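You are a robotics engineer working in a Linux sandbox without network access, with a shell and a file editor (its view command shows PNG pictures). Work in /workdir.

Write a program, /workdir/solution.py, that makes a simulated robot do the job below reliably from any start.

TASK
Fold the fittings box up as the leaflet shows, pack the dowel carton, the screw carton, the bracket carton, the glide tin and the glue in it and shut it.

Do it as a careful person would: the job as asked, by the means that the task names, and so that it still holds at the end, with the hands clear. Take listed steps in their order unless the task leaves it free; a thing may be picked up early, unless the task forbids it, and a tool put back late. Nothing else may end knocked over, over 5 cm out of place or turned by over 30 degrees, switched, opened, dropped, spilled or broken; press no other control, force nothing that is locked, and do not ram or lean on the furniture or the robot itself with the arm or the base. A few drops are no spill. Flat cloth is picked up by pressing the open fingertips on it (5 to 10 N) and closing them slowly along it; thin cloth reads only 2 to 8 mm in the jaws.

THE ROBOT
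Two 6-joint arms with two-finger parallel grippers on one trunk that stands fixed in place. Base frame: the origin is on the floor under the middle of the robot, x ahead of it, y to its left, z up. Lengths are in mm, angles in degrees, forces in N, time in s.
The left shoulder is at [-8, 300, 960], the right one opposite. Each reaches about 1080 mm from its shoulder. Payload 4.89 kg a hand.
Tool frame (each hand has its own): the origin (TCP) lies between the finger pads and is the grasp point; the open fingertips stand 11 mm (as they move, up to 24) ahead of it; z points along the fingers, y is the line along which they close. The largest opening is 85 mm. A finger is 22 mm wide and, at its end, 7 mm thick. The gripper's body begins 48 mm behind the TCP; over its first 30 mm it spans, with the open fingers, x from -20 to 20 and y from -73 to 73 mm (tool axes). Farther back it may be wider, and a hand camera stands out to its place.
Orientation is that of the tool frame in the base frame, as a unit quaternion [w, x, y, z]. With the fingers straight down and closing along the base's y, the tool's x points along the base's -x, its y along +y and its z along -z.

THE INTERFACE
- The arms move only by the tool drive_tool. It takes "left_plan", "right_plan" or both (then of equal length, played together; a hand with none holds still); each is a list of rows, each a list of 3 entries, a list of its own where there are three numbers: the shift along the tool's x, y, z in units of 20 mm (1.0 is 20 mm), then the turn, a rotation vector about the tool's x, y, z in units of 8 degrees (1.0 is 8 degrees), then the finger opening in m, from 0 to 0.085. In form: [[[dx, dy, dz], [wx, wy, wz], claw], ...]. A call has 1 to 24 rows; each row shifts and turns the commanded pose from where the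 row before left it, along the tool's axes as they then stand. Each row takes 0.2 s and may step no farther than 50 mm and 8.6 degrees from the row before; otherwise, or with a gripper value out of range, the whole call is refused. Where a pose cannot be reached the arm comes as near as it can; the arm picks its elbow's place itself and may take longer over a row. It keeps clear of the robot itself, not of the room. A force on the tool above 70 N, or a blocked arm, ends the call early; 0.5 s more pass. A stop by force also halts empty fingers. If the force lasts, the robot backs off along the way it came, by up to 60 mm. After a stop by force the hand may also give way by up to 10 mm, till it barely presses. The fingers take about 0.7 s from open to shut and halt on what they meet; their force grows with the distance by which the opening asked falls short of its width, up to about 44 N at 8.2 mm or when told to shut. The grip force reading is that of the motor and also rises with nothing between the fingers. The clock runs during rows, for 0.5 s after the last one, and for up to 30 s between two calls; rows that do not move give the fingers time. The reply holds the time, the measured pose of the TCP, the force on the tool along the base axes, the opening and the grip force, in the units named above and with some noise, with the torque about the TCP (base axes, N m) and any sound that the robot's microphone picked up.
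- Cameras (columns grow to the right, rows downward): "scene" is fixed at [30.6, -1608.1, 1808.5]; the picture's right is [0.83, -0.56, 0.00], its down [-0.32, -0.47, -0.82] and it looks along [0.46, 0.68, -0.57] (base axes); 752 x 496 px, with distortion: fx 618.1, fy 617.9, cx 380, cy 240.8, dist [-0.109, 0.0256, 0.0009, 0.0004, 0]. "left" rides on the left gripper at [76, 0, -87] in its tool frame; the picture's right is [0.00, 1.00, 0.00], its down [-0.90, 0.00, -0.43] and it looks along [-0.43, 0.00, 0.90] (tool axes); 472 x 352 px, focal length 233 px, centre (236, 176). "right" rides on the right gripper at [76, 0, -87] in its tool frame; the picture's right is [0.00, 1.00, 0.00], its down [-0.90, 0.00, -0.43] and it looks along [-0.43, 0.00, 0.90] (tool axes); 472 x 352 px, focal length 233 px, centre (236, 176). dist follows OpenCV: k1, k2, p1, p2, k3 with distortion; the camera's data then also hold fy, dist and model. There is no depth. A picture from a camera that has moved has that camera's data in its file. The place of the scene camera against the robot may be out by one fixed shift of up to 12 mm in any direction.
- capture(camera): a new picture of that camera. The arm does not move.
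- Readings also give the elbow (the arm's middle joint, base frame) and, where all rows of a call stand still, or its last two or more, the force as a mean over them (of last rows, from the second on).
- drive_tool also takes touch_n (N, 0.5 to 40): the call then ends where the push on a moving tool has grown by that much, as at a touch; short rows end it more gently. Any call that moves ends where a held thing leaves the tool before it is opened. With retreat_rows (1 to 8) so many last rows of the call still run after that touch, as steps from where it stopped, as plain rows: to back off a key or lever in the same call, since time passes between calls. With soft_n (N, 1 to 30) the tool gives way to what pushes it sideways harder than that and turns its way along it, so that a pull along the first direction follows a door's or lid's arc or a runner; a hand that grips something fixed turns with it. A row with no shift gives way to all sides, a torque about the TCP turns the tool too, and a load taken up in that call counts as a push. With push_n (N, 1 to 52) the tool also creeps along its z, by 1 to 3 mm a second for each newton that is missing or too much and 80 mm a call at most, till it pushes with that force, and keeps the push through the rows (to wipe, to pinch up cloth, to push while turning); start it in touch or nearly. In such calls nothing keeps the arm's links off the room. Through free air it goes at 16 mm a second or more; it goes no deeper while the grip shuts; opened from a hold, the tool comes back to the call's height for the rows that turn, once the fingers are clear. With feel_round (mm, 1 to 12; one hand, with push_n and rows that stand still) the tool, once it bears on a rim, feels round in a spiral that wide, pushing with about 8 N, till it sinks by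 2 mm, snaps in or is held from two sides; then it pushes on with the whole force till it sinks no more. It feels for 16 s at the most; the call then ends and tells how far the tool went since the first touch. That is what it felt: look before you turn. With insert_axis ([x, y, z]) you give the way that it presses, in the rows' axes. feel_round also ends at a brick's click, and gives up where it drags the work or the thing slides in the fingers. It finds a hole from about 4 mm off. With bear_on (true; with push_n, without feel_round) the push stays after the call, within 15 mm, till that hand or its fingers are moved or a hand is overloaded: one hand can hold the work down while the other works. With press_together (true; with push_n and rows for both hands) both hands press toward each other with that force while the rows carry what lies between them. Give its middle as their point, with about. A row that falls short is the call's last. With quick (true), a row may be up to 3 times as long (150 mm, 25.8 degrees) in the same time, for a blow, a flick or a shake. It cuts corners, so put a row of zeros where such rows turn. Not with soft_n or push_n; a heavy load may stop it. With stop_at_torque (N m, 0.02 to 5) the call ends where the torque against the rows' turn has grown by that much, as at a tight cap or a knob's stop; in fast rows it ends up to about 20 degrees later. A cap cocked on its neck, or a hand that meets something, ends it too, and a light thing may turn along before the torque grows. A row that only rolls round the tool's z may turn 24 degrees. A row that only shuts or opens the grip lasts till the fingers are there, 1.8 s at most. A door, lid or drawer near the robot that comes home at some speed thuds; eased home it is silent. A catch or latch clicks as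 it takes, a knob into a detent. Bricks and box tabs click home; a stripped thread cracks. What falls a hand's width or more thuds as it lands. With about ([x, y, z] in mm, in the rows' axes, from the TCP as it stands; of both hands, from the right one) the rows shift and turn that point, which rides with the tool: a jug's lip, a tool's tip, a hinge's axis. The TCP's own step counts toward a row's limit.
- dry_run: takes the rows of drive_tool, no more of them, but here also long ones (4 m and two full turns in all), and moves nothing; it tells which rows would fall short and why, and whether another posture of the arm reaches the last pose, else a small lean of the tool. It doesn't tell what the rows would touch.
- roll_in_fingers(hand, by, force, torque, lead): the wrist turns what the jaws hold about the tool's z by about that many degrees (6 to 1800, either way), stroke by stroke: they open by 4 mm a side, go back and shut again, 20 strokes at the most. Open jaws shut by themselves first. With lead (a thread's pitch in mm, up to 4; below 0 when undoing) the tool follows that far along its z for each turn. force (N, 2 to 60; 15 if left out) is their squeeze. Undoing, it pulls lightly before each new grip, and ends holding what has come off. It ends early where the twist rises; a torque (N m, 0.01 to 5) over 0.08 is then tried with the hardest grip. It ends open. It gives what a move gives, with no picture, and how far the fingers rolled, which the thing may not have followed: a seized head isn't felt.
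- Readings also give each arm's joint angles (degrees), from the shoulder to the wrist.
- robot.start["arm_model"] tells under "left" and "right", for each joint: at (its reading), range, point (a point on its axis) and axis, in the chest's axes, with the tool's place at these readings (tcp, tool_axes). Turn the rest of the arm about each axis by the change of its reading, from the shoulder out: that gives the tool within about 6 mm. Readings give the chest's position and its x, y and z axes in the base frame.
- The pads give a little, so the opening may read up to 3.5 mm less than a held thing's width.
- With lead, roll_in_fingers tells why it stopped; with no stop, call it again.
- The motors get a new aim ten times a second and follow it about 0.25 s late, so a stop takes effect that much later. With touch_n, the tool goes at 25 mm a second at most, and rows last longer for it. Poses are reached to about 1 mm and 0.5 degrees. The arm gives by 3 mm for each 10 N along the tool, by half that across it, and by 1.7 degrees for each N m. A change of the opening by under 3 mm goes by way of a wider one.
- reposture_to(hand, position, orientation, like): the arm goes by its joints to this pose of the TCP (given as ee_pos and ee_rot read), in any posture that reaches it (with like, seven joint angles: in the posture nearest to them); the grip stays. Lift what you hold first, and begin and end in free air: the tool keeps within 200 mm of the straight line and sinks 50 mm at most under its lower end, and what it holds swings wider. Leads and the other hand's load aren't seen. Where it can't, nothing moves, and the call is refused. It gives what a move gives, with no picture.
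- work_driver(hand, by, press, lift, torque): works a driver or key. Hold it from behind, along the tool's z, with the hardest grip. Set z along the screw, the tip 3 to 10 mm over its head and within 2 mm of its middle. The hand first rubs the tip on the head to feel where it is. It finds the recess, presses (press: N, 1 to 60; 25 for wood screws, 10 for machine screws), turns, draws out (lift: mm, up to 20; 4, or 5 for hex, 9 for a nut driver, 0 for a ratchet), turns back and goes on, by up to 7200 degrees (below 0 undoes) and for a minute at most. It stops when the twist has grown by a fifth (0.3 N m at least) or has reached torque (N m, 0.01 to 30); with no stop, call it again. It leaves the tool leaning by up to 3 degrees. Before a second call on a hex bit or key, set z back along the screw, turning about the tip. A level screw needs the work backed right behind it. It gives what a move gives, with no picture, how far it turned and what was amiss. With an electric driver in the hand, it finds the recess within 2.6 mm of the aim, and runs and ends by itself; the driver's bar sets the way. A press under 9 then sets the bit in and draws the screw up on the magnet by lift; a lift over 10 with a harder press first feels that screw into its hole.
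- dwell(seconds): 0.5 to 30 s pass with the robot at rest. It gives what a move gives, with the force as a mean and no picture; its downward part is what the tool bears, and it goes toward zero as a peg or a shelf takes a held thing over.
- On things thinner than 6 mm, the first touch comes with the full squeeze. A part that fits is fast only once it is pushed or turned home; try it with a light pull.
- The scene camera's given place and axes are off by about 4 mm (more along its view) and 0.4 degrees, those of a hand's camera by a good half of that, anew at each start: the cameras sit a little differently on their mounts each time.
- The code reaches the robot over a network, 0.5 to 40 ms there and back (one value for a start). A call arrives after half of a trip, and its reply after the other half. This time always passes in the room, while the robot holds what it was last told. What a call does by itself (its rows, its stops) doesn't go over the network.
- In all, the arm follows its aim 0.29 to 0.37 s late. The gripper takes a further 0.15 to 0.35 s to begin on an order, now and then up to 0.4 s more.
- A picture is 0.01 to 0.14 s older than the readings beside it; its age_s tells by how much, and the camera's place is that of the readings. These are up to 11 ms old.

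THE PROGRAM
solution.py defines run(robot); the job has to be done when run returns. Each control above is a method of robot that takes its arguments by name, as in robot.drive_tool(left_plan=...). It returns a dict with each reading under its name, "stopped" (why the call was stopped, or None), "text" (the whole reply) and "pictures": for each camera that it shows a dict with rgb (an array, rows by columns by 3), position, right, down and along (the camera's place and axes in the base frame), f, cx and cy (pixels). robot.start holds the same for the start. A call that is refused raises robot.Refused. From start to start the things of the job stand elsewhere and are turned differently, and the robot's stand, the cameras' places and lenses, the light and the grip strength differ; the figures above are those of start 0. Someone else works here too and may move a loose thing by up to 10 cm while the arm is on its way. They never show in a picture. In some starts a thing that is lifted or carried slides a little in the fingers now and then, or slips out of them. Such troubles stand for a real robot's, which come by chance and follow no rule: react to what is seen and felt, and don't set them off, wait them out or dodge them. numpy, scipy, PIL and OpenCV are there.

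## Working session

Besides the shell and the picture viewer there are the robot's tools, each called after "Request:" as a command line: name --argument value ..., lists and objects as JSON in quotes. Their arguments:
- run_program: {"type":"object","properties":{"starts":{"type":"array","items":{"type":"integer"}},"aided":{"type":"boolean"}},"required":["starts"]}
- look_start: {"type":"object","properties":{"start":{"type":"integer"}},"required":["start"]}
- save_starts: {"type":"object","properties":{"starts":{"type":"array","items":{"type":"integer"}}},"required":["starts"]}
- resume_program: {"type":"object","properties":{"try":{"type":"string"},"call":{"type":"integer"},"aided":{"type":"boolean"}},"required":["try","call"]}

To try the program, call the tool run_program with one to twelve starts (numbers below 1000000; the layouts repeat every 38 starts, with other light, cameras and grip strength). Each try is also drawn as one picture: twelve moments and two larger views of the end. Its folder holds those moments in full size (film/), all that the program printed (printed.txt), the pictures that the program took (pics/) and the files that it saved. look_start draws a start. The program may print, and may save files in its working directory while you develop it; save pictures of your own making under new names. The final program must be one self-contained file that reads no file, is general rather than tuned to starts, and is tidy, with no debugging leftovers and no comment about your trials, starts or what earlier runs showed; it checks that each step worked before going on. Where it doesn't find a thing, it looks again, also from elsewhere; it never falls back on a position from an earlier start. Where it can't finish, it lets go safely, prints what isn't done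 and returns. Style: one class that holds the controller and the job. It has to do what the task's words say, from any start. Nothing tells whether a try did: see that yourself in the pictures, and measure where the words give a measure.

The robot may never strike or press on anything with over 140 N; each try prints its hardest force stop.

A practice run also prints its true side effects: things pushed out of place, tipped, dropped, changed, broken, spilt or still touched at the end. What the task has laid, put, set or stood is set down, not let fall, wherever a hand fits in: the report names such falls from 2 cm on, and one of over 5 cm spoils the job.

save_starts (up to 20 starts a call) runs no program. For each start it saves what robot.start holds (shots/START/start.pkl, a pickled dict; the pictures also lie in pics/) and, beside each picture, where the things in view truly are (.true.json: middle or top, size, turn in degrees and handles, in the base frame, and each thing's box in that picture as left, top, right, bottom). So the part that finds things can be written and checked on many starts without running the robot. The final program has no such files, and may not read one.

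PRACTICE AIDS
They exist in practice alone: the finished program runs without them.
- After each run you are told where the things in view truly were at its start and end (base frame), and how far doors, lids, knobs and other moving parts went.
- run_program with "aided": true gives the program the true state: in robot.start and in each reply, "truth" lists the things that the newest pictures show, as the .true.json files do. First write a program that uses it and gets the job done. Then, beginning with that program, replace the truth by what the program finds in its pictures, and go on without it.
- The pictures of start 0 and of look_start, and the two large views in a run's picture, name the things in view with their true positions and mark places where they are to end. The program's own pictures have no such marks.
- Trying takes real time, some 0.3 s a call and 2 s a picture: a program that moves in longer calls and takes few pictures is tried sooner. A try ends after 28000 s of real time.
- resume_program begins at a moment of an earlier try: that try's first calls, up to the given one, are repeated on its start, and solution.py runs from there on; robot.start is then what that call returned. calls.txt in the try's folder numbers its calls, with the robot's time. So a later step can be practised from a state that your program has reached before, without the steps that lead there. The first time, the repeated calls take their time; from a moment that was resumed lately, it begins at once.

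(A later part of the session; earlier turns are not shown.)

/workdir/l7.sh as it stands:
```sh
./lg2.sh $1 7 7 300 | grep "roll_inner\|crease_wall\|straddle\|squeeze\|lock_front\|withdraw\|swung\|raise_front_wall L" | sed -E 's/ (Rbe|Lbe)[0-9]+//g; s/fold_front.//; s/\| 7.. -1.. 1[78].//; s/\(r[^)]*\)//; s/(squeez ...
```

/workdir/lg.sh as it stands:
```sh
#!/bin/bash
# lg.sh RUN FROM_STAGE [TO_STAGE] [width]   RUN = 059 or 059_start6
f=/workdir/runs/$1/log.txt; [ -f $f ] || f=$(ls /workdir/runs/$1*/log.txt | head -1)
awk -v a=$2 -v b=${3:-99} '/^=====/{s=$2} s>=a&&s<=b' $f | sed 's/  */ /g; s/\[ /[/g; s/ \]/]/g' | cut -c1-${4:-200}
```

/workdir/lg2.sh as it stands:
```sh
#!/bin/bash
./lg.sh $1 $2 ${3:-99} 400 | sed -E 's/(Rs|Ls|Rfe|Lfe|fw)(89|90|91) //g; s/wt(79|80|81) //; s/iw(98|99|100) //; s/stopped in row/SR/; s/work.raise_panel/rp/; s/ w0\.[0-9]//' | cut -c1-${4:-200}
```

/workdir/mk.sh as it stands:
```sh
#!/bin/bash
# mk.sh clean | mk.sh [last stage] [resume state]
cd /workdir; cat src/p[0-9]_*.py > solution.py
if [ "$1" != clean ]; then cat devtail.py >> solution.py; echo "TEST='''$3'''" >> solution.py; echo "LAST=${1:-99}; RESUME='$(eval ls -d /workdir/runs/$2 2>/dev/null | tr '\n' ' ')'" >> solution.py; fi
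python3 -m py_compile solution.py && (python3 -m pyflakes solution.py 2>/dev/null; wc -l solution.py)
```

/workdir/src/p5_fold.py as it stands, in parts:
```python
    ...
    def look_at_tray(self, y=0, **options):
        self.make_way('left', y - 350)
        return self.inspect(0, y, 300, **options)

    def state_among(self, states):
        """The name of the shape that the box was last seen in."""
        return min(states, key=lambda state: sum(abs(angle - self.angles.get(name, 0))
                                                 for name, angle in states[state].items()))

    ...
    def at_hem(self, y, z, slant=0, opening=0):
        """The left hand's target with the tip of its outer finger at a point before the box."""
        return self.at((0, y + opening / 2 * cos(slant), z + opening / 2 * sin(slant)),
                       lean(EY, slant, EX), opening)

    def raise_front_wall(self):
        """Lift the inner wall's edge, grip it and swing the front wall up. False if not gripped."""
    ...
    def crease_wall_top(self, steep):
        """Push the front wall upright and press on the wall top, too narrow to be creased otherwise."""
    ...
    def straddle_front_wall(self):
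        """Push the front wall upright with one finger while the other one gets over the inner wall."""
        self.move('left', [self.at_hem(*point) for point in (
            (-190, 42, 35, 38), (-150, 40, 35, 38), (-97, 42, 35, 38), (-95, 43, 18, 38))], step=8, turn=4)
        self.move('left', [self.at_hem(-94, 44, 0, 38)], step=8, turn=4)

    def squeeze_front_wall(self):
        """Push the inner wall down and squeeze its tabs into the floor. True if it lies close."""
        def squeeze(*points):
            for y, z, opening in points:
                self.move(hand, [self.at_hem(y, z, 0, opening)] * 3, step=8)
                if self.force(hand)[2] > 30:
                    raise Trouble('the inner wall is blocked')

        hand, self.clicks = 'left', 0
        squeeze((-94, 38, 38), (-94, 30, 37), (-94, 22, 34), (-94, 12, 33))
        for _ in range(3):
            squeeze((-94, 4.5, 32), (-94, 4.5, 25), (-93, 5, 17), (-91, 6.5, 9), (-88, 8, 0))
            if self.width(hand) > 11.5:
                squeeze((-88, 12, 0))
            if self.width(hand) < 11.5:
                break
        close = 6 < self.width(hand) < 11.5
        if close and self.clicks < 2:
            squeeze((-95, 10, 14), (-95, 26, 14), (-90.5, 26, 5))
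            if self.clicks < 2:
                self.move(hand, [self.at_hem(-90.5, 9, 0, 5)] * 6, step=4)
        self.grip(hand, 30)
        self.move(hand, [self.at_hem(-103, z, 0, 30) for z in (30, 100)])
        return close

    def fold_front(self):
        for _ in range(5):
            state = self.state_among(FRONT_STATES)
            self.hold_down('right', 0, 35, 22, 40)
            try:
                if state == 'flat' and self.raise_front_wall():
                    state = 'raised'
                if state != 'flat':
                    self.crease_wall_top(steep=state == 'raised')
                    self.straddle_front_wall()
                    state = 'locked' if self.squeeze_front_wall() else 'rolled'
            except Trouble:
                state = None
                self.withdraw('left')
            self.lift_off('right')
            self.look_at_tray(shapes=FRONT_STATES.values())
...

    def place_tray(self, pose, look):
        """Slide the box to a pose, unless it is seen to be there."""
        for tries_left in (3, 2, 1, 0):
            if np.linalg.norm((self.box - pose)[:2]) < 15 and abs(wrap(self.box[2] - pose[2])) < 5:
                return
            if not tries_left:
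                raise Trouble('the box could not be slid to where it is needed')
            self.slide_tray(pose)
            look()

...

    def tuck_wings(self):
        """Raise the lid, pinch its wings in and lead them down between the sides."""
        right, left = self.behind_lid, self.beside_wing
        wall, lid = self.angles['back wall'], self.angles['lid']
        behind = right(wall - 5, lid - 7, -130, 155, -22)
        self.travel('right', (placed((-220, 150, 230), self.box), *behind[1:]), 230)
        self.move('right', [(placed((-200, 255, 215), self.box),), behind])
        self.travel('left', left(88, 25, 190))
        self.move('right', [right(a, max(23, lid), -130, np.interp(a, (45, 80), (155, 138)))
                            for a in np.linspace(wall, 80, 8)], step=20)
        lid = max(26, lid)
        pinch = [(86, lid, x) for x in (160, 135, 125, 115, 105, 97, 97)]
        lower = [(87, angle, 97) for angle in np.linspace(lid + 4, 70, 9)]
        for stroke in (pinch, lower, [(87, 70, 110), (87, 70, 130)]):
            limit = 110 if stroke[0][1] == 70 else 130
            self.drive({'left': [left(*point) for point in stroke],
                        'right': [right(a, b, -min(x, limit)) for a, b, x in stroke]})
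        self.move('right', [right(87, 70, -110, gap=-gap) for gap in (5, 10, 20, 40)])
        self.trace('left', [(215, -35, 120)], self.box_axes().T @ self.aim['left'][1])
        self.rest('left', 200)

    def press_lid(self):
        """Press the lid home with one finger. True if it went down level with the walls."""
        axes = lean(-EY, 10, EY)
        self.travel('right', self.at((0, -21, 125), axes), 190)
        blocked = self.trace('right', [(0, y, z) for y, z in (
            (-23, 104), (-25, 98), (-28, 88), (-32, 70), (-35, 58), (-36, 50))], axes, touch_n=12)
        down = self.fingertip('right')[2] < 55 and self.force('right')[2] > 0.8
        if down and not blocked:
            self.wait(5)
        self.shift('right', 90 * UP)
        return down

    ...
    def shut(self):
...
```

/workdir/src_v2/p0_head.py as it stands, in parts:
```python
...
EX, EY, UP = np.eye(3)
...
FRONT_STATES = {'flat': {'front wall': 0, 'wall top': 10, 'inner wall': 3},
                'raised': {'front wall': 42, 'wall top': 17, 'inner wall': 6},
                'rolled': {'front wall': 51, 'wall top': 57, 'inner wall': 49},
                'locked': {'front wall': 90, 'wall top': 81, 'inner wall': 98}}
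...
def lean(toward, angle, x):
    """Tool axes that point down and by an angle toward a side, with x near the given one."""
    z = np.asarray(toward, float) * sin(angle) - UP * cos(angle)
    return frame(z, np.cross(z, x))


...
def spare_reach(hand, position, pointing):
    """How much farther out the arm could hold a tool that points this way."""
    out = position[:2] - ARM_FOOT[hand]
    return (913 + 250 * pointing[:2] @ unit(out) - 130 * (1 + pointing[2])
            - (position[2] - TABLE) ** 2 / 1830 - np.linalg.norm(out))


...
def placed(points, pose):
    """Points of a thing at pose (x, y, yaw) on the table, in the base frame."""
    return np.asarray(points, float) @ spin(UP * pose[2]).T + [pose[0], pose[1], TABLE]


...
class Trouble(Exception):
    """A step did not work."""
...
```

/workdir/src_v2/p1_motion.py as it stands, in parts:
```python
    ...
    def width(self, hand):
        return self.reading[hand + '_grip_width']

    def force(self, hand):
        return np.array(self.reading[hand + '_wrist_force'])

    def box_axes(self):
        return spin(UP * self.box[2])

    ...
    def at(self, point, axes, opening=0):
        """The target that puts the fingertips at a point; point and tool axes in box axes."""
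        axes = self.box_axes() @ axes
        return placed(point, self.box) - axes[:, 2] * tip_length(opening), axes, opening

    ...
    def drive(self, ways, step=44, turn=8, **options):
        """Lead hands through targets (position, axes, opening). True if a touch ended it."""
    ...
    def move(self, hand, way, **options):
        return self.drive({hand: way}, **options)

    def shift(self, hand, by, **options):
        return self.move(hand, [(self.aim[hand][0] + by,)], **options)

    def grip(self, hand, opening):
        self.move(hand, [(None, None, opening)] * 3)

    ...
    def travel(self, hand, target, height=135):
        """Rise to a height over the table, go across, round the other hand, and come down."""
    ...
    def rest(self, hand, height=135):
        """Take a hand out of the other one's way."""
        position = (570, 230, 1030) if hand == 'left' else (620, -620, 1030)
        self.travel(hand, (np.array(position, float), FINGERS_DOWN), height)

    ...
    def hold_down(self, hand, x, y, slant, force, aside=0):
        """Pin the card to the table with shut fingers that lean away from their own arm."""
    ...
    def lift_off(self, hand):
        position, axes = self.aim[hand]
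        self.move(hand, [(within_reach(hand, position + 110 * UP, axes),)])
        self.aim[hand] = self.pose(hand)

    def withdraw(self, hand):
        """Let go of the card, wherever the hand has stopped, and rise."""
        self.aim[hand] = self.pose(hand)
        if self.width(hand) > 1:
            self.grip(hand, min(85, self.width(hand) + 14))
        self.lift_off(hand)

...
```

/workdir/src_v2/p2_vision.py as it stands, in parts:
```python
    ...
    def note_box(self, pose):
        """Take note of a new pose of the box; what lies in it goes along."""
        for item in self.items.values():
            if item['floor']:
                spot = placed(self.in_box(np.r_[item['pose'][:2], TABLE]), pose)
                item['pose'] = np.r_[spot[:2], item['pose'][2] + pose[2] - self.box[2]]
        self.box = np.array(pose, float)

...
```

Request:
resume_program --try "064_start7" --call 206 --aided true

```text
start 7: the program ran to its end; ended at 611 s after 67 calls; force stops 0; side effects: none; picture: runs/065_start7/film.png
truly, at the start (base frame, mm): fittings box middle [780.0, -492.0, 741.0], turned 137.0 degrees; dowel carton middle [684.0, -115.0, 753.0], turned -67.0 degrees; fittings box inside top [779.0, -493.0, 743.0], turned 137.0 degrees; screw carton middle [821.0, -226.0, 752.0], turned -163.0 degrees; bracket carton middle [779.0, -118.0, 754.0], turned -66.0 degrees; glide tin middle [677.0, -245.0, 751.0], turned -106.0 degrees; glue middle [868.0, -129.0, 750.0], turned 114.0 degrees; fittings box right lid wing middle [537.0, -580.0, 741.0], turned to 0.0 degrees (shut 90.0, open 0.0); fittings box right back ear middle [609.0, -490.0, 741.0], turned to 0.0 degrees (shut 90.0, open 0.0); fittings box right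 side middle [688.0, -405.0, 741.0], turned to 0.0 degrees (shut 90.0, open 0.0); fittings box right front ear middle [769.0, -319.0, 741.0], turned to 0.0 degrees (shut 90.0, open 0.0); fittings box lid middle [624.0, -658.0, 741.0], turned to -0.0 degrees (shut 90.0, open 0.0); fittings box back wall middle [700.0, -577.0, 741.0], turned to -0.0 degrees (shut 90.0, open 0.0); fittings box lid flap middle [551.0, -736.0, 741.0], turned to -0.0 degrees (shut 90.0, open 0.0)
truly, at the end (base frame, mm): fittings box middle [743.0, -180.0, 741.0], turned -178.0 degrees; dowel carton middle [655.0, -932.0, 753.0], turned -41.0 degrees; fittings box inside top [744.0, -182.0, 743.0], turned -178.0 degrees; screw carton middle [737.0, -983.0, 752.0], turned 140.0 degrees; bracket carton middle [814.0, -840.0, 754.0], turned -29.0 degrees; glide tin middle [653.0, -1023.0, 751.0], turned -162.0 degrees; glue middle [738.0, -895.0, 750.0], turned 145.0 degrees; fittings box wall top middle [740.0, -92.0, 792.0], turned to 81.2 degrees (shut 90.0, open 0.0); fittings box inner wall middle [741.0, -95.0, 768.0], turned to 97.9 degrees (shut 90.0, open 0.0); fittings box right side middle [642.0, -184.0, 767.0], turned to 90.0 degrees (shut 90.0, open 0.0); fittings box front wall middle [740.0, -88.0, 767.0], turned to 89.5 degrees (shut 90.0, open 0.0); fittings box right front ear middle [668.0, -94.0, 767.0], turned to 89.6 degrees (shut 90.0, open 0.0); fittings box right back ear middle [673.0, -273.0, 766.0], turned to 85.6 degrees (shut 90.0, open 0.0); fittings box left side middle [845.0, -177.0, 767.0], turned to 89.9 degrees (shut 90.0, open 0.0); fittings box left front ear middle [813.0, -89.0, 767.0], turned to 89.6 degrees (shut 90.0, open 0.0); fittings box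 left back ear middle [822.0, -275.0, 767.0], turned to 70.1 degrees (shut 90.0, open 0.0)
truly, parts that move: fittings box right lid wing turns from 90 (shut) to 0 (open) degrees: 0 at the start, 0 to 0.1 on the way, 0.1 at the end; fittings box right back ear turns from 90 (shut) to 0 (open) degrees: 0 at the start, -50.5 to 158.1 on the way, 85.6 at the end; fittings box right side turns from 90 (shut) to 0 (open) degrees: 0 at the start, -0.1 to 152.3 on the way, 90 at the end; fittings box right front ear turns from 90 (shut) to 0 (open) degrees: 0 at the start, -50.6 to 156.3 on the way, 89.6 at the end; fittings box lid turns from 90 (shut) to 0 (open) degrees: -0 at the start, -0.1 to -0 on the way, -0.1 at the end; fittings box back wall turns from 90 (shut) to 0 (open) degrees: -0 at the start, -0 to 0.4 on the way, 0.3 at the end; fittings box lid flap turns from 90 (shut) to 0 (open) degrees: -0 at the start, -0.1 to -0 on the way, -0.1 at the end; fittings box left lid wing turns from 90 (shut) to 0 (open) degrees: 0 at the start, 0 to 0 on the way, 0 at the end
064_start7/state6.pkl
[6:207@461s] [7:228@516s] [8:273@611s]
```

```bash
cd /workdir; ls runs | tail -3; ./lg.sh 065 6 6 | grep "bend_ear L" | grep -o "| .*"; ./l7.sh 065
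```

```text
064_start8
064_start9
065_start7
| 743 -180 182 Rs86 Ls85 Lfe-20 Rbe86 Lbe70 
| 743 -180 182 Rs86 Ls84 Lfe152 Rbe86 Lbe70 
| 743 -180 182 Rs86 Ls84 Lfe152 Rbe86 Lbe70 
| 743 -180 182 Rs86 Ls83 Lfe84 Rbe86 Lbe70 
| 743 -180 182 Rs86 Ls83 Rfe-26 Lfe84 Rbe86 Lbe70 
| 743 -180 182 Rs90 Ls83 Rfe156 Rbe86 Lbe70 
| 743 -180 182 Rs90 Ls83 Rfe156 Rbe86 Lbe70 
| 743 -180 182 Rs87 Ls83 Rfe87 Rbe86 Lbe70 
240 raise_front_wall [-165.3 4.1] F[-1.7 0.1] w59.9 Rs87 Rfe87 Lfe84 TOUCH
241 raise_front_wall [-163.9 4.3] F[-11.8 0.2] w61.9 Rs87 Rfe87 Lfe84 
242 raise_front_wall [-142.8 46.9] F[-7.4 4.5] w61.3 Rs87 Rfe87 Lfe84 wt37 iw17 
243 raise_front_wall [-174. 8.3] F[0.1 -0.4] w59.7 Rs87 Ls83 Lfe84 wt14 iw3 
244 raise_front_wall [-142. 37.5] F[-7.4 3.7] w61.1 Rs87 Rfe87 Lfe84 wt40 iw16 
245 raise_front_wall [-154.7 36.6] F[4.9 0.5] w2.8 Rs87 Rfe87 Lfe84 fw10 wt38 iw15 
246 raise_front_wall [-87.9 81.5] F[-3.8 0.9] w2.8 Rs87 fw88 wt12 
247 raise_front_wall [-127.1 114.7] F[0.3 0.5] w29.8 Rs87 Ls83 Rfe87 fw43 wt18 iw4 
248 crease_wall_top/go [-195.2 62.6] F[0.9 -0.8] Rs87 Ls83 Lfe84 fw43 wt18 iw4 
249 crease_wall_top [-85.7 60.] F[-1.9 13.] Rs86 Rfe102 Lfe95 wt40 iw10 
250 crease_wall_top [-87.3 52.2] F[-1.3 24.3] Lfe92 fw86 wt92 iw6 
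251 crease_wall_top [-195.2 56.6] F[-0.1 0.5] Lfe86 fw49 wt50 iw4 
252 straddle_front_wall [-77. 47.5] F[-1.5 3.6] w38.1 iw8 
253 straddle_front_wall [-74.9 42.7] F[-0.6 3.3] w38.7 wt95 iw12 
254 [-74.7 38.9] F[1.4 6.6] w39.3 wt98 iw15 
255 [-74.2 31.6] F[1.5 7.7] w37.8 wt98 iw30 
256 [-75.3 30.] F[0.1 3.7] w34.9 wt97 iw36 HELD
257 [-76.9 23.] F[0.7 4.2] w34.5 wt98 iw42 
258 [-77.4 10.6] F[5.1 -1.] w33.3 wt97 iw53 
259 [-77.4 4.1] F[2.4 2.3] w33.3 wt97 iw56 
260 [-79.5 2.9] F[9. -1.3] w26.5 wt96 iw63 
261 [-82.8 3.2] F[8.5 0.8] w19.9 iw88 
262 [-87.7 3.4] F[-0.6 -1.7] w9.0 wt71 iw109 
263 [-88. 4.4] F[-2.8 0.] w9.0 HELD
264 [-87.9 4.5] F[3.1 -6.8] w9.0 
265 [-87.6 10.2] F[-0.1 -0.5] w13.8 
266 [-87.7 26.] F[-0.1 0.1] w13.8 heard: click, click
267 [-87.9 26.9] F[-3.4 -0.9] w9.6 
268 squeeze_front_wall [-87.4 27.5] F[-0.3 0.6] w30.3 
269 squeeze_front_wall [-84.1 97.5] F[0.3 0.3] w30.3 
```

```bash
cd /workdir; python3 - <<'E'
from ed import sub
s=open('src/p5_fold.py').read()
a=s.index("    def squeeze_front_wall(self):"); b=s.index("    def place_tray(self")
s=s[:a]+'''    def squeeze_front_wall(self):
        """Push the inner wall down and squeeze it till its tabs click into the floor."""
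        def squeeze(*points):
            for y, z, opening in points:
                self.move(hand, [self.at_hem(y, z, 0, opening)] * 3, step=8)
                if self.force(hand)[2] > 30 or self.width(hand) > max(opening, 20) + 6:
                    raise Trouble('the inner wall is blocked')

        hand = 'left'
        squeeze((-94, 38, 38), (-94, 30, 38), (-94, 22, 34), (-94, 12, 34))
        for _ in range(3):
            squeeze((-94, 4.5, 30), (-94, 4.5, 25), (-93, 5, 17), (-91, 6.5, 9), (-88, 8, 0))
            if self.width(hand) > 11.5:
                squeeze((-88, 12, 0))
            if self.width(hand) < 11.5:
                break
        if self.clicks < 2 and self.width(hand) < 11.5:
            squeeze((-95, 10, 14), (-95, 26, 14), (-90.5, 26, 5))
            if self.clicks < 2:
                self.move(hand, [self.at_hem(-90.5, 9, 0, 5)] * 6, step=4)
        self.grip(hand, 30)
        self.move(hand, [self.at_hem(-103, z, 0, 30) for z in (30, 100)])

    def fold_front(self):
        """The front wall is locked when both tabs were heard and it is seen to stay shut."""
        for tries_left in range(4, -1, -1):
            state = self.state_among(FRONT_STATES)
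            if state != 'locked':
                self.clicks = 0
            self.hold_down('right', 0, 35, 22, 40)
            try:
                if state != 'flat' or self.raise_front_wall():
                    self.crease_wall_top(steep=state in ('flat', 'raised'))
                    self.straddle_front_wall()
                    self.squeeze_front_wall()
            except Trouble:
                self.withdraw('left')
            self.lift_off('right')
            self.look_at_tray(shapes=FRONT_STATES.values())
            if self.state_among(FRONT_STATES) == 'locked' and (self.clicks >= 2 or not tries_left):
                self.angles.update({(part, s): 89.5 for part in ('side', 'front ear') for s in (1, -1)})
                return
        raise Trouble('the front wall would not lock')

    def slide_tray(self, pose):
        """Take the box by its front wall, or by a side if that is too far off, and slide it."""
        point, axes, thickness = np.array([0, -88, 22]), lean(EY, 0, EX), 9
        if spare_reach('left', placed(point + 70 * UP, self.box), -UP) < 5:
            point, axes, thickness = np.array([101.5, 10, 36]), lean(-EY, 15, EY), 3
        self.rest('right', 300)
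        self.travel('left', self.at(point + 40 * UP, axes, 30), 125)
        self.move('left', [self.at(point, axes, 30)], touch_n=8)
        self.grip('left', 0)
        if abs(self.width('left') - thickness) < 2.5:
            self.note_box(pose)
            self.move('left', [self.at(point, axes)], step=10, turn=5)
        self.grip('left', 30)
        self.lift_off('left')

'''+s[b:]
a=s.index("    def tuck_wings(self):"); b=s.index("    def press_lid(self")
s=s[:a]+'''    def tuck_wings(self):
        """Raise the lid, pinch its wings in and lead them down between the sides."""
        def both(stroke, limit=130, **options):
            return self.drive({'left': [left(*point) for point in stroke],
                               'right': [right(a, b, -min(x, limit)) for a, b, x in stroke]}, **options)

        right, left = self.behind_lid, self.beside_wing
        wall, lid = self.angles['back wall'], self.angles['lid']
        behind = right(wall - 5, lid - 7, -130, 155, -22)
        approach = [(placed(point, self.box), *behind[1:]) for point in ((-220, 150, 230), (-200, 255, 215))]
        raising = [right(a, max(23, lid), -130, np.interp(a, (45, 80), (155, 138)))
                   for a in np.linspace(wall, 80, 8)]
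        pinch = [(86, max(26, lid), x) for x in (160, 135, 125, 115, 105, 93.5, 93.5)]
        self.travel('right', approach[0], 230)
        self.move('right', [approach[1], behind])
        self.travel('left', left(88, 25, 190))
        self.move('right', raising, step=20)
        both(pinch)
        if both([(87, angle, 93.5) for angle in np.linspace(pinch[0][1] + 4, 70, 9)], touch_n=20):
            both(pinch[::-1], step=15)
            self.move('right', raising[::-1] + [behind] + approach[::-1], step=20)
        else:
            both([(87, 70, 110), (87, 70, 130)], 110)
            self.move('right', [right(87, 70, -110, gap=-gap) for gap in (5, 10, 20, 40)])
        self.shift('left', self.box_axes() @ (80, 0, 45))
        self.rest('left', 200)

'''+s[b:]
open('src/p5_fold.py','w').write(s)
E
./mk.sh 99; cat src/p4_items.py | sed -n 1,329p
```

```text
1819 solution.py

    # ---------------------------------------------------------------- finding the fittings

    def overview(self, y):
        heading = (y + 450) / 28
        self.travel('right', (np.array([650, y, 1100.0]), pitched(heading, 10), 0), 300)
        return self.look()

    def peer(self, spot):
        """A near view of a spot on the table."""
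        out = spot[:2] - ARM_FOOT['right']
        axes = pitched(bearing(out), np.clip((np.linalg.norm(out) - 875) / 5, 0, 32))
        if self.beyond_walls(spot) < 160:
            axes = pitched(90, 0)
        position = np.r_[spot[:2], TABLE + 15] - axes[:, 2] * 125
        self.travel('right', (position, axes, 85), 120)
        return self.look()

    def hunt(self, names, views):
        """Look closely at each patch of colour in the views till these items are found."""
        visited = []
        for colours in ([ITEMS[name][0] for name in names], ['white']):
            for spot in [spot for view in views for spot in self.spots(view, colours)]:
                missing = [name for name in names if name not in self.items]
                known = visited + [item['pose'] for item in self.items.values()]
                if (not missing or np.linalg.norm(spot[:2] - ARM_FOOT['right']) > 1120
                        or any(np.linalg.norm(spot[:2] - other[:2]) < 42 for other in known)):
                    continue
                visited.append(spot)
                view = self.peer(spot)
                for name in missing:
                    self.note_item(view, name)

    def note_item(self, view, name):
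        item = self.find_item(view, name)
        if item:
            self.items[name] = item
        return bool(item)

    def find_missing(self):
        """Look all over the table, from several places, for items whose place isn't known."""
        for y in (-850, -500, -150, -680, -320, None):
            missing = [name for name in ITEMS if name not in self.items]
            if not missing:
                return
            if y is None:
                raise Trouble('not found: ' + ', '.join(missing))
            self.hunt(missing, [self.overview(y)])

    def survey(self):
        """Find the table, the leaflet, the blank and the five items."""
        self.rest('left')
        views = [self.overview(y) for y in (-850, -500, -150)]
        for more in ((), (-980, -680, -320, 0)):
            views += [self.overview(y) for y in more]
            try:
                self.map_table(views)
            except Trouble:
                continue
            self.box = self.search_blank(views)
            if self.box is not None and self.locate(views):
                break
        else:
            raise Trouble('the flat box was not found on the table')
        self.hunt(list(ITEMS), views[::-1])
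        self.find_missing()

    # ---------------------------------------------------------------- moving the fittings

    def footprint(self, name):
        """The middle, the way of the long side and the half sizes of what an item covers."""
        item, nozzle = self.items[name], NOZZLE * (name == 'glue')
        way = level(item['pose'][2])[:2]
        return item['pose'][:2] + way * nozzle / 2, way, np.array(item['size'][:2]) / 2 + (nozzle / 2, 0)

    def clearance(self, points, but):
        """How far each point on the table is from the nearest item but one."""
        gaps = [np.full(len(points), 500.0)]
        for name in self.items.keys() - {but}:
            middle, way, half = self.footprint(name)
            offset = (np.asarray(points)[:, :2] - middle) @ np.array([way, (-way[1], way[0])]).T
            gaps.append(np.linalg.norm(np.maximum(np.abs(offset) - half, 0), axis=1))
        return np.min(gaps, 0)

    def choose_grasp(self, name, least_pitch):
        """The grasp that is within reach, leaves the fingers most room and leans least, if any."""
        item = self.items[name]
        (length, width, _), centre = item['size'], item['pose'][:2]
        out = bearing(centre - ARM_FOOT['right'])
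        if length == width:
            ways = [(turn, 0, width, 0) for turn in range(0, 180, 15)]
        else:
            ways = [(0, skew, width, 1.5 * abs(skew)) for skew in (0, 12, -12, 24, -24)]
            ways += [(90, 0, length, 45)] * ('carton' in name)
        grasps = []
        for turn, skew, span, cost in ways:
            heading = out + wrap(item['pose'][2] + turn + skew - out, 180)
            if self.beyond_walls(centre) < 90:
                heading = self.box[2] + wrap(heading - self.box[2], 180)
            ahead, aside = level(heading), level(heading + 90)
            for pitch in range(least_pitch, 39, 2):
                axes = pitched(heading, pitch)
                back = 8 * (pitch > 24 and length != width)
                tip = np.r_[centre, TABLE + item['floor'] + 6 + 11 * sin(pitch)] + ahead * (9 * sin(pitch) - back)
                position = tip - axes[:, 2] * tip_length(span)
                if spare_reach('right', position, axes[:, 2]) > 3:
                    break
            else:
                continue
            for play in (26, 16, 10):
                opening = min(85, span + play + 0.4 * abs(skew))
                fingers = np.array([tip + ahead * x + aside * s * (opening / 2 + y) for s in (1, -1)
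                                    for x in (11, 0, -11 - 25 * sin(pitch)) for y in (2, 12)])
                room = min(self.clearance(fingers, name).min(), self.read_map(self.leaflet_gap, fingers).min())
                if pitch > 22:
                    room = min(room, self.clearance([position - ahead * 110], name)[0] - 30)
                knuckles = [tip + ahead * x + aside * s * (opening / 2 + 27) for s in (1, -1) for x in (14, -14)]
                walls = (self.beyond_walls(knuckles) * np.sign(self.beyond_walls(centre))).min()
                if walls < -4:
                    continue
                room = min(room, walls + 3)
                grasps.append({'cost': cost + pitch + (26 - play) + 12 * max(0, 5 - room) + abs(heading - out) / 30,
                               'position': position, 'axes': axes, 'opening': opening, 'span': span,
                               'heading': heading, 'pitch': pitch, 'across': span == width and not skew})
        return min(grasps, key=lambda grasp: grasp['cost'], default=None)

    def draw_out(self, name):
        """Slide an item from a wall of the box, or nearer, with the fingertips on its top."""
        item = self.items[name]
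        top = np.r_[item['pose'][:2], TABLE + item['floor'] + item['size'][2]]
        heading = bearing(top[:2] - ARM_FOOT['right'])
        way = -80 * level(heading)
        by_box = self.beyond_walls(top) < 90
        if by_box:
            heading, way = self.box[2], np.r_[self.box[:2] - top[:2], 0]
            way = unit(way) * min(45, np.linalg.norm(way)) * (1 if self.in_tray(top) else -1)
        for pitch in range(0, 46, 3):
            axes = pitched(heading, pitch)
            position = top + UP * 11 * sin(pitch) - axes[:, 2] * tip_length(0)
            if spare_reach('right', position, axes[:, 2]) > 6:
                break
        self.travel('right', (position + 30 * UP, axes, 0), 110)
        self.move('right', [(position - 8 * UP,)], touch_n=3)
        self.shift('right', way, step=8)
        self.lift_off('right')
        item['pose'] += way
        if by_box:
            self.inspect(-20, -10, 300, 90)

    def pick(self, name, least_pitch):
        """Find an item, look again from just above it and grip it. Gives the grasp."""
        for _ in range(7):
            self.note_item(self.peer(self.items.pop(name)['pose']), name)
            self.find_missing()
            grasp = self.choose_grasp(name, least_pitch)
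            if not grasp:
                self.draw_out(name)
                continue
            above = 70 if self.beyond_walls(grasp['position']) < 90 else 42
            self.travel('right', (grasp['position'] - grasp['axes'][:, 2] * above, grasp['axes'], 85), 80)
            before = self.items[name]['pose']
            self.note_item(self.look(), name)
            if np.linalg.norm((self.items[name]['pose'] - before)[:2]) > 12:
                continue
            again = self.choose_grasp(name, least_pitch)
            if again and abs(again['heading'] - grasp['heading']) < 40:
                grasp = again
            position, axes = grasp['position'], grasp['axes']
            self.move('right', [(position - axes[:, 2] * (above - 8), axes, grasp['opening'])] * 3)
            if not self.move('right', [(position,)], touch_n=6):
                self.grip('right', 0)
                if abs(self.width('right') - grasp['span']) < 4.5:
                    self.holding = self.width('right')
                    return grasp
                self.grip('right', grasp['opening'])
            self.shift('right', -axes[:, 2] * above)
        raise Trouble(f'the {name} could not be picked up')

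    def held_at(self, name, grasp, spot, heading, height):
        """The target that holds the gripped item over a spot, its underside at a height."""
        item, turn = self.items[name], spin(UP * (heading - grasp['heading']))
        offset = grasp['position'] - np.r_[self.footprint(name)[0], TABLE + item['floor']]
        return np.r_[spot[:2], TABLE + height] + turn @ offset, turn @ grasp['axes']

    def low_way(self, name, grasp, goal, heading, start=None):
        """Targets that take a gripped item to over a goal, low but clear of the things between."""
        start, routes = self.footprint(name)[0] if start is None else start, []
        corners = [np.array([self.edge + x, start[1] + part * (goal[1] - start[1])])
                   for x in (60, 125, 190, 255) for part in (0, 0.3, 0.6, 1)]
        for corner in [(start + goal) / 2] + corners:
            legs = [np.linspace(a, b, int(np.linalg.norm(b - a) / 40) + 2)[1:] for a, b in ((start, corner), (corner, goal))]
            points = np.vstack([start, *legs])
            crowded = np.convolve(self.clearance(points, name) < 42, np.ones(3), 'same') > 0
            gaps = self.beyond_walls(points)
            heights = SAG + np.where(gaps < 85, 56, np.where(crowded, 30, 6))
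            turns = grasp['heading'] + (heading - grasp['heading']) * np.linspace(0, 1, len(points))
            way = [self.held_at(name, grasp, *stage) for stage in zip(points, turns, heights)]
            cost = (heights.sum() / 10 + 20 * ((gaps < 85) & (points[:, 0] < self.box[0] - 70)).sum()
                    + np.maximum(80 - self.read_map(self.leaflet_gap, points), 0).sum()
                    + 10 * sum(max(0, 1 - spare_reach('right', p, axes[:, 2])) for p, axes in way))
            routes.append((cost, way))
        return min(routes, key=lambda route: route[0])[1]

    def carry(self, name, way):
        """Move a gripped item; if it slips, note where to look for it."""
        start = self.aim['right'][0]
        try:
            self.go('right', way)
        except Slipped:
            here = self.pose('right')[0]
            self.items[name]['pose'] = here + (start - here) * min(1, 70 / np.linalg.norm(start - here + 1e-6))
            self.shift('right', 60 * UP)
            raise

    def set_down(self, grasp, target):
        """Lower the item till it is borne, and let go. False, still holding, if borne too high."""
        self.move('right', [(target[0] - 5 * UP, target[1])], touch_n=3)
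        if self.pose('right')[0][2] > target[0][2] + SAG:
            return False
        self.holding = None
        self.move('right', [(self.aim['right'][0] + 0.5 * UP, None, min(85, grasp['span'] + 9))] * 3)
        return True

    def put(self, name, grasp, spot, heading, start=None):
        """Take a gripped item to a spot on the table and leave it there."""
        self.carry(name, self.low_way(name, grasp, spot, heading, start))
        target = self.held_at(name, grasp, spot, heading, 0)
        if not self.set_down(grasp, target):
            raise Trouble(f'there is no room to set the {name} down')
        self.shift('right', -target[1][:, 2] * 45)
        self.note_moved(name, spot, heading - grasp['heading'], 0.0)

    def note_moved(self, name, spot, turned, floor):
        item = self.items[name]
        offset = spin(UP * turned)[:2, :2] @ (item['pose'][:2] - self.footprint(name)[0])
        item.update(pose=np.r_[spot + offset, item['pose'][2] + turned], floor=floor)

    def free_spot(self, name, near):
        """A spot within easy reach where an item can be set down to be gripped anew."""
        cells = MAP_CELLS[::2, ::2, :2].reshape(-1, 2)
        good = ((np.linalg.norm(cells - ARM_FOOT['right'], axis=1) < 870) & (self.clearance(cells, name) > 62)
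                & (self.read_map(self.table_gap, cells) > 55) & (self.read_map(self.leaflet_gap, cells) > 90))
        if self.angles:
            good &= cells[:, 1] < self.box[1] - 230
        if not good.any():
            raise Trouble(f'there is no room to set the {name} down')
        return cells[good][np.linalg.norm(cells[good] - near[:2], axis=1).argmin()]

    def fetch(self, name, least_pitch, deliver):
        """Grip an item across its width and deliver it; pick it up again if it slips."""
        for _ in range(12):
            try:
                grasp = self.pick(name, least_pitch)
                if grasp['pitch'] > max(20, least_pitch) or not grasp['across']:
                    spot = self.free_spot(name, grasp['position'])
                    self.put(name, grasp, spot, bearing(spot - ARM_FOOT['right']))
                elif deliver(grasp):
                    return
            except Slipped:
                print(f'The {name} slipped; picking it up again.')
        raise Trouble(f'the {name} could not be moved')

    def clear_table(self):
        """Put the items aside, since they lie where the box has to be folded."""
        def distance(name):
            return np.linalg.norm(self.footprint(name)[0] - spot)

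        def effort(name):
            return (self.choose_grasp(name, 0) or {'cost': 500})['cost'] + distance(name) / 20

        def deliver(grasp):
            self.put(name, grasp, spot, bearing(out))
            return True

        self.find_missing()
        waiting = list(ITEMS)
        for spot in self.parking_spots():
            name, out = min(waiting, key=distance), spot - ARM_FOOT['right']
            if distance(name) > 20:
                name = name if distance(name) < 75 else min(waiting, key=effort)
                self.fetch(name, int(np.clip((np.linalg.norm(out) - 895) / 4, 0, 24)), deliver)
            waiting.remove(name)

    def place_for(self, name):
        """The place in the box, as near to an item's own as may be, that has room for it."""
        long, wide = self.footprint(name)[2]
        needs = np.array([(x * (long + 2), y * (wide + 2), 0) for x in np.linspace(-1, 1, 5) for y in (-1, 0, 1)]
                         + [(x, y * (wide + 15), 0) for x in (-11, 11) for y in (-1, 1)])
        own = np.r_[ITEMS[name][2], 0]
        places = [own] + [np.array([x, y, 0]) for x in np.linspace(long - 88, 88 - long, 23) for y in range(-29, 44, 4)]
        return placed(min(places, key=lambda place: np.linalg.norm(place - own) + 60 * (
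            self.clearance(placed(place + needs, self.box), name) < 1).sum()), self.box)[:2]

    def pack_item(self, name):
        """Carry an item low up to the box, over the wall and down into its place."""
        def deliver(grasp):
            spot, heading = self.place_for(name), self.box[2]
            target = self.held_at(name, grasp, spot, heading, CARD)
            self.carry(name, self.low_way(name, grasp, spot, heading) + [(target[0] + (SAG + 12) * UP,)])
            if not self.set_down(grasp, target):
                self.put(name, grasp, self.free_spot(name, spot), heading, spot)
                self.inspect(-20, -10, 300, 90)
                return False
            self.shift('right', 70 * UP)
            self.inspect(-20, -10, 300, 90)
            self.note_moved(name, spot, heading - grasp['heading'], CARD * self.in_tray(spot))
            view = self.peer(spot)
            top = placed(prism(mirrored([(8, -8), (8, 8)]), 22)[4:], self.items[name]['pose'])
            there = self.note_item(view, name) or sample(view['card'], project(view, top)).mean() < 0.5
            return there and self.lies_well(name)

        self.fetch(name, 0, deliver)

    def lies_well(self, name):
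        """Whether an item lies in the box, clear of where the wings and the flap go."""
        middle, way, half = self.footprint(name)
        corners = [self.in_box(np.r_[middle + a * half[0] * way + b * half[1] * np.array([-way[1], way[0]]), 0])
                   for a in (1, -1) for b in (1, -1)]
        if name == 'glide tin':
            corners = [self.in_box(np.r_[middle, 0]) + s * half[0] * np.array([1, 1, 0]) for s in (1, -1)]
        low, high = np.min(corners, 0), np.max(corners, 0)
        return low[0] > -94 and high[0] < 94 and low[1] > -70 and high[1] < 84

    def pack(self):
        self.find_missing()
        for name in sorted(ITEMS, key=lambda name: -self.items[name]['pose'][1]):
            if not self.lies_well(name):
                self.pack_item(name)
                self.turn_tray()
```

Request:
run_program --starts '[10,11,13,14,15,16,18,19,20,21,22,23]' --aided true

```text
start 10: the program ran to its end; ended at 1048 s after 489 calls; force stops 0; side effects: none; picture: runs/066_start10/film.png
truly, at the start (base frame, mm): fittings box middle [769.0, -367.0, 741.0], turned 175.0 degrees; dowel carton middle [642.0, -113.0, 753.0], turned 96.0 degrees; fittings box inside top [769.0, -368.0, 743.0], turned 175.0 degrees; screw carton middle [662.0, -17.0, 752.0], turned 71.0 degrees; bracket carton middle [939.0, -176.0, 754.0], turned 30.0 degrees; glide tin middle [781.0, -107.0, 751.0], turned 172.0 degrees; glue middle [837.0, -16.0, 750.0], turned -42.0 degrees; fittings box right side middle [642.0, -356.0, 741.0], turned to 0.0 degrees (shut 90.0, open 0.0); fittings box right back ear middle [632.0, -471.0, 741.0], turned to 0.0 degrees (shut 90.0, open 0.0); fittings box right front ear middle [653.0, -238.0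, 741.0], turned to -0.0 degrees (shut 90.0, open 0.0); fittings box right lid wing middle [632.0, -587.0, 741.0], turned to 0.0 degrees (shut 90.0, open 0.0); fittings box back wall middle [758.0, -483.0, 741.0], turned to -0.0 degrees (shut 90.0, open 0.0); fittings box front wall middle [779.0, -250.0, 741.0], turned to -0.0 degrees (shut 90.0, open 0.0); fittings box wall top middle [781.0, -222.0, 741.0], turned to -0.0 degrees (shut 90.0, open 0.0); fittings box inner wall middle [784.0, -194.0, 741.0], turned to -0.0 degrees (shut 90.0, open 0.0); fittings box lid middle [749.0, -594.0, 741.0], turned to 0.0 degrees (shut 90.0, open 0.0)
truly, at the end (base frame, mm): fittings box middle [727.0, -74.0, 741.0], turned 94.0 degrees; dowel carton middle [755.0, -27.0, 756.0], turned 94.0 degrees; fittings box inside top [725.0, -74.0, 743.0], turned 94.0 degrees; screw carton middle [691.0, -134.0, 755.0], turned 94.0 degrees; bracket carton middle [683.0, -19.0, 757.0], turned 94.0 degrees; glide tin middle [689.0, -75.0, 754.0], turned -113.0 degrees; glue middle [761.0, -119.0, 753.0], turned 93.0 degrees; fittings box right side middle [720.0, 28.0, 767.0], turned to 89.8 degrees (shut 90.0, open 0.0); fittings box right lid wing middle [718.0, 24.0, 768.0], turned to 87.9 degrees (shut 90.0, open 0.0); fittings box back wall middle [636.0, -80.0, 767.0], turned to 90.5 degrees (shut 90.0, open 0.0); fittings box lid middle [722.0, -74.0, 788.0], turned to 91.9 degrees (shut 90.0, open 0.0); fittings box right front ear middle [810.0, 4.0, 767.0], turned to 89.6 degrees (shut 90.0, open 0.0)
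truly, parts that move: fittings box right side turns from 90 (shut) to 0 (open) degrees: 0 at the start, 0 to 152.5 on the way, 89.8 at the end; fittings box right back ear turns from 90 (shut) to 0 (open) degrees: 0 at the start, -51.1 to 160 on the way, 91.3 at the end; fittings box right front ear turns from 90 (shut) to 0 (open) degrees: -0 at the start, -51.2 to 154.2 on the way, 89.6 at the end; fittings box right lid wing turns from 90 (shut) to 0 (open) degrees: 0 at the start, 0 to 109.4 on the way, 87.9 at the end; fittings box back wall turns from 90 (shut) to 0 (open) degrees: -0 at the start, -0.2 to 90.5 on the way, 90.5 at the end; fittings box front wall turns from 90 (shut) to 0 (open) degrees: -0 at the start, -0 to 91.1 on the way, 89.5 at the end; fittings box wall top turns from 90 (shut) to 0 (open) degrees: -0 at the start, -0 to 98.4 on the way, 83.2 at the end; fittings box inner wall turns from 90 (shut) to 0 (open) degrees: -0 at the start, -1 to 99.2 on the way, 95.9 at the end
[0:0@0s] [1:15@28s] The screw carton slipped; picking it up again.
The screw carton slipped; picking it up again.
[2:106@207s] [3:120@243s] [4:128@259s] [5:174@357s] [6:193@410s] [7:214@464s] [8:256@554s] [9:347@715s] [10:373@791s] [11:383@820s] [12:466@984s] The box is folded, packed and shut.

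start 11: the program ran to its end; ended at 1051 s after 455 calls; force stops 0; side effects: none; picture: runs/066_start11/film.png
truly, at the start (base frame, mm): fittings box middle [755.0, -424.0, 741.0], turned 179.0 degrees; dowel carton middle [743.0, -80.0, 753.0], turned 62.0 degrees; fittings box inside top [755.0, -425.0, 743.0], turned 179.0 degrees; screw carton middle [938.0, -193.0, 752.0], turned 59.0 degrees; bracket carton middle [667.0, -173.0, 754.0], turned 140.0 degrees; glide tin middle [966.0, -284.0, 751.0], turned -18.0 degrees; glue middle [806.0, -163.0, 750.0], turned -174.0 degrees; fittings box right back ear middle [627.0, -538.0, 741.0], turned to 0.0 degrees (shut 90.0, open 0.0); fittings box right lid wing middle [635.0, -654.0, 741.0], turned to 0.0 degrees (shut 90.0, open 0.0); fittings box right side middle [628.0, -422.0, 741.0], turned to 0.0 degrees (shut 90.0, open 0.0); fittings box back wall middle [753.0, -540.0, 741.0], turned to -0.0 degrees (shut 90.0, open 0.0); fittings box lid middle [752.0, -652.0, 741.0], turned to 0.0 degrees (shut 90.0, open 0.0); fittings box right front ear middle [630.0, -305.0, 741.0], turned to -0.0 degrees (shut 90.0, open 0.0); fittings box lid flap middle [751.0, -759.0, 741.0], turned to 0.0 degrees (shut 90.0, open 0.0); fittings box front wall middle [756.0, -307.0, 741.0], turned to -0.0 degrees (shut 90.0, open 0.0); fittings box left back ear middle [880.0, -542.0, 741.0], turned to 0.0 degrees (shut 90.0, open 0.0)
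truly, at the end (base frame, mm): fittings box middle [725.0, -73.0, 741.0], turned 94.0 degrees; dowel carton middle [751.0, -25.0, 756.0], turned 94.0 degrees; fittings box inside top [723.0, -73.0, 743.0], turned 94.0 degrees; screw carton middle [689.0, -132.0, 755.0], turned 94.0 degrees; bracket carton middle [680.0, -19.0, 757.0], turned -86.0 degrees; glide tin middle [685.0, -76.0, 754.0], turned 69.0 degrees; glue middle [758.0, -115.0, 753.0], turned -86.0 degrees; fittings box back wall middle [633.0, -80.0, 767.0], turned to 90.5 degrees (shut 90.0, open 0.0); fittings box lid middle [720.0, -74.0, 790.0], turned to 90.8 degrees (shut 90.0, open 0.0)
truly, parts that move: fittings box right back ear turns from 90 (shut) to 0 (open) degrees: 0 at the start, -56.2 to 159.5 on the way, 92 at the end; fittings box right lid wing turns from 90 (shut) to 0 (open) degrees: 0 at the start, 0 to 109.5 on the way, 87.9 at the end; fittings box right side turns from 90 (shut) to 0 (open) degrees: 0 at the start, 0 to 154 on the way, 89.8 at the end; fittings box back wall turns from 90 (shut) to 0 (open) degrees: -0 at the start, -0.2 to 90.5 on the way, 90.5 at the end; fittings box lid turns from 90 (shut) to 0 (open) degrees: 0 at the start, -0.3 to 90.8 on the way, 90.8 at the end; fittings box right front ear turns from 90 (shut) to 0 (open) degrees: -0 at the start, -56.2 to 158.4 on the way, 89.6 at the end; fittings box lid flap turns from 90 (shut) to 0 (open) degrees: 0 at the start, -0.1 to 168.4 on the way, 100.3 at the end; fittings box front wall turns from 90 (shut) to 0 (open) degrees: -0 at the start, -0 to 91.7 on the way, 89.5 at the end
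[0:0@0s] [1:13@26s] [2:83@176s] [3:108@240s] [4:116@256s] [5:159@357s] [6:177@410s] [7:197@465s] [8:241@561s] [9:311@703s] [10:337@781s] [11:347@811s] [12:432@984s] The box is folded, packed and shut.

start 13: the program ran to its end; ended at 1686 s after 669 calls; force stops 0; side effects: none; picture: runs/066_start13/film.png
truly, at the start (base frame, mm): fittings box middle [790.0, -487.0, 741.0], turned -165.0 degrees; dowel carton middle [855.0, -157.0, 753.0], turned -83.0 degrees; fittings box inside top [791.0, -489.0, 743.0], turned -165.0 degrees; screw carton middle [914.0, -21.0, 752.0], turned 47.0 degrees; bracket carton middle [938.0, -134.0, 754.0], turned -9.0 degrees; glide tin middle [757.0, -228.0, 751.0], turned -36.0 degrees; glue middle [732.0, -93.0, 750.0], turned 175.0 degrees; fittings box right front ear middle [638.0, -405.0, 741.0], turned to -0.0 degrees (shut 90.0, open 0.0); fittings box right side middle [668.0, -519.0, 741.0], turned to 0.0 degrees (shut 90.0, open 0.0); fittings box wall top middle [754.0, -347.0, 741.0], turned to -0.0 degrees (shut 90.0, open 0.0); fittings box inner wall middle [747.0, -320.0, 741.0], turned to 0.0 degrees (shut 90.0, open 0.0); fittings box front wall middle [761.0, -374.0, 741.0], turned to -0.0 degrees (shut 90.0, open 0.0); fittings box right back ear middle [697.0, -632.0, 741.0], turned to 0.0 degrees (shut 90.0, open 0.0); fittings box back wall middle [820.0, -600.0, 741.0], turned to -0.0 degrees (shut 90.0, open 0.0)
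truly, at the end (base frame, mm): fittings box middle [747.0, -44.0, 741.0], turned 94.0 degrees; dowel carton middle [773.0, 1.0, 756.0], turned -86.0 degrees; fittings box inside top [745.0, -44.0, 743.0], turned 94.0 degrees; screw carton middle [709.0, -106.0, 755.0], turned 94.0 degrees; bracket carton middle [703.0, 7.0, 757.0], turned 94.0 degrees; glide tin middle [707.0, -48.0, 754.0], turned 45.0 degrees; glue middle [781.0, -89.0, 753.0], turned -86.0 degrees; fittings box lid middle [742.0, -45.0, 788.0], turned to 91.9 degrees (shut 90.0, open 0.0); fittings box right front ear middle [829.0, 34.0, 767.0], turned to 89.6 degrees (shut 90.0, open 0.0); fittings box wall top middle [835.0, -38.0, 792.0], turned to 81.5 degrees (shut 90.0, open 0.0)
truly, parts that move: fittings box right front ear turns from 90 (shut) to 0 (open) degrees: -0 at the start, -45.4 to 154.3 on the way, 89.6 at the end; fittings box right side turns from 90 (shut) to 0 (open) degrees: 0 at the start, -0.2 to 150.9 on the way, 89.7 at the end; fittings box wall top turns from 90 (shut) to 0 (open) degrees: -0 at the start, -0 to 98.7 on the way, 81.5 at the end; fittings box inner wall turns from 90 (shut) to 0 (open) degrees: 0 at the start, -0.9 to 109.2 on the way, 97.6 at the end; fittings box front wall turns from 90 (shut) to 0 (open) degrees: -0 at the start, -0.1 to 97 on the way, 89.5 at the end; fittings box right back ear turns from 90 (shut) to 0 (open) degrees: 0 at the start, -45.3 to 159.6 on the way, 90.3 at the end; fittings box back wall turns from 90 (shut) to 0 (open) degrees: -0 at the start, -0.2 to 90.5 on the way, 90.5 at the end; fittings box right lid wing turns from 90 (shut) to 0 (open) degrees: 0 at the start, 0 to 109.6 on the way, 87.9 at the end
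[0:0@0s] [1:11@24s] [2:78@166s] [3:133@294s] [4:141@310s] [5:183@408s] [6:202@461s] [7:223@517s] Could not raise and lock the front wall: the front wall would not lock.
[7:348@888s] [8:456@1195s] [9:526@1337s] [10:551@1414s] [11:561@1443s] [12:646@1620s] The box is folded, packed and shut.

start 14: the program ran to its end; ended at 1389 s after 610 calls; force stops 0; side effects: none; picture: runs/066_start14/film.png
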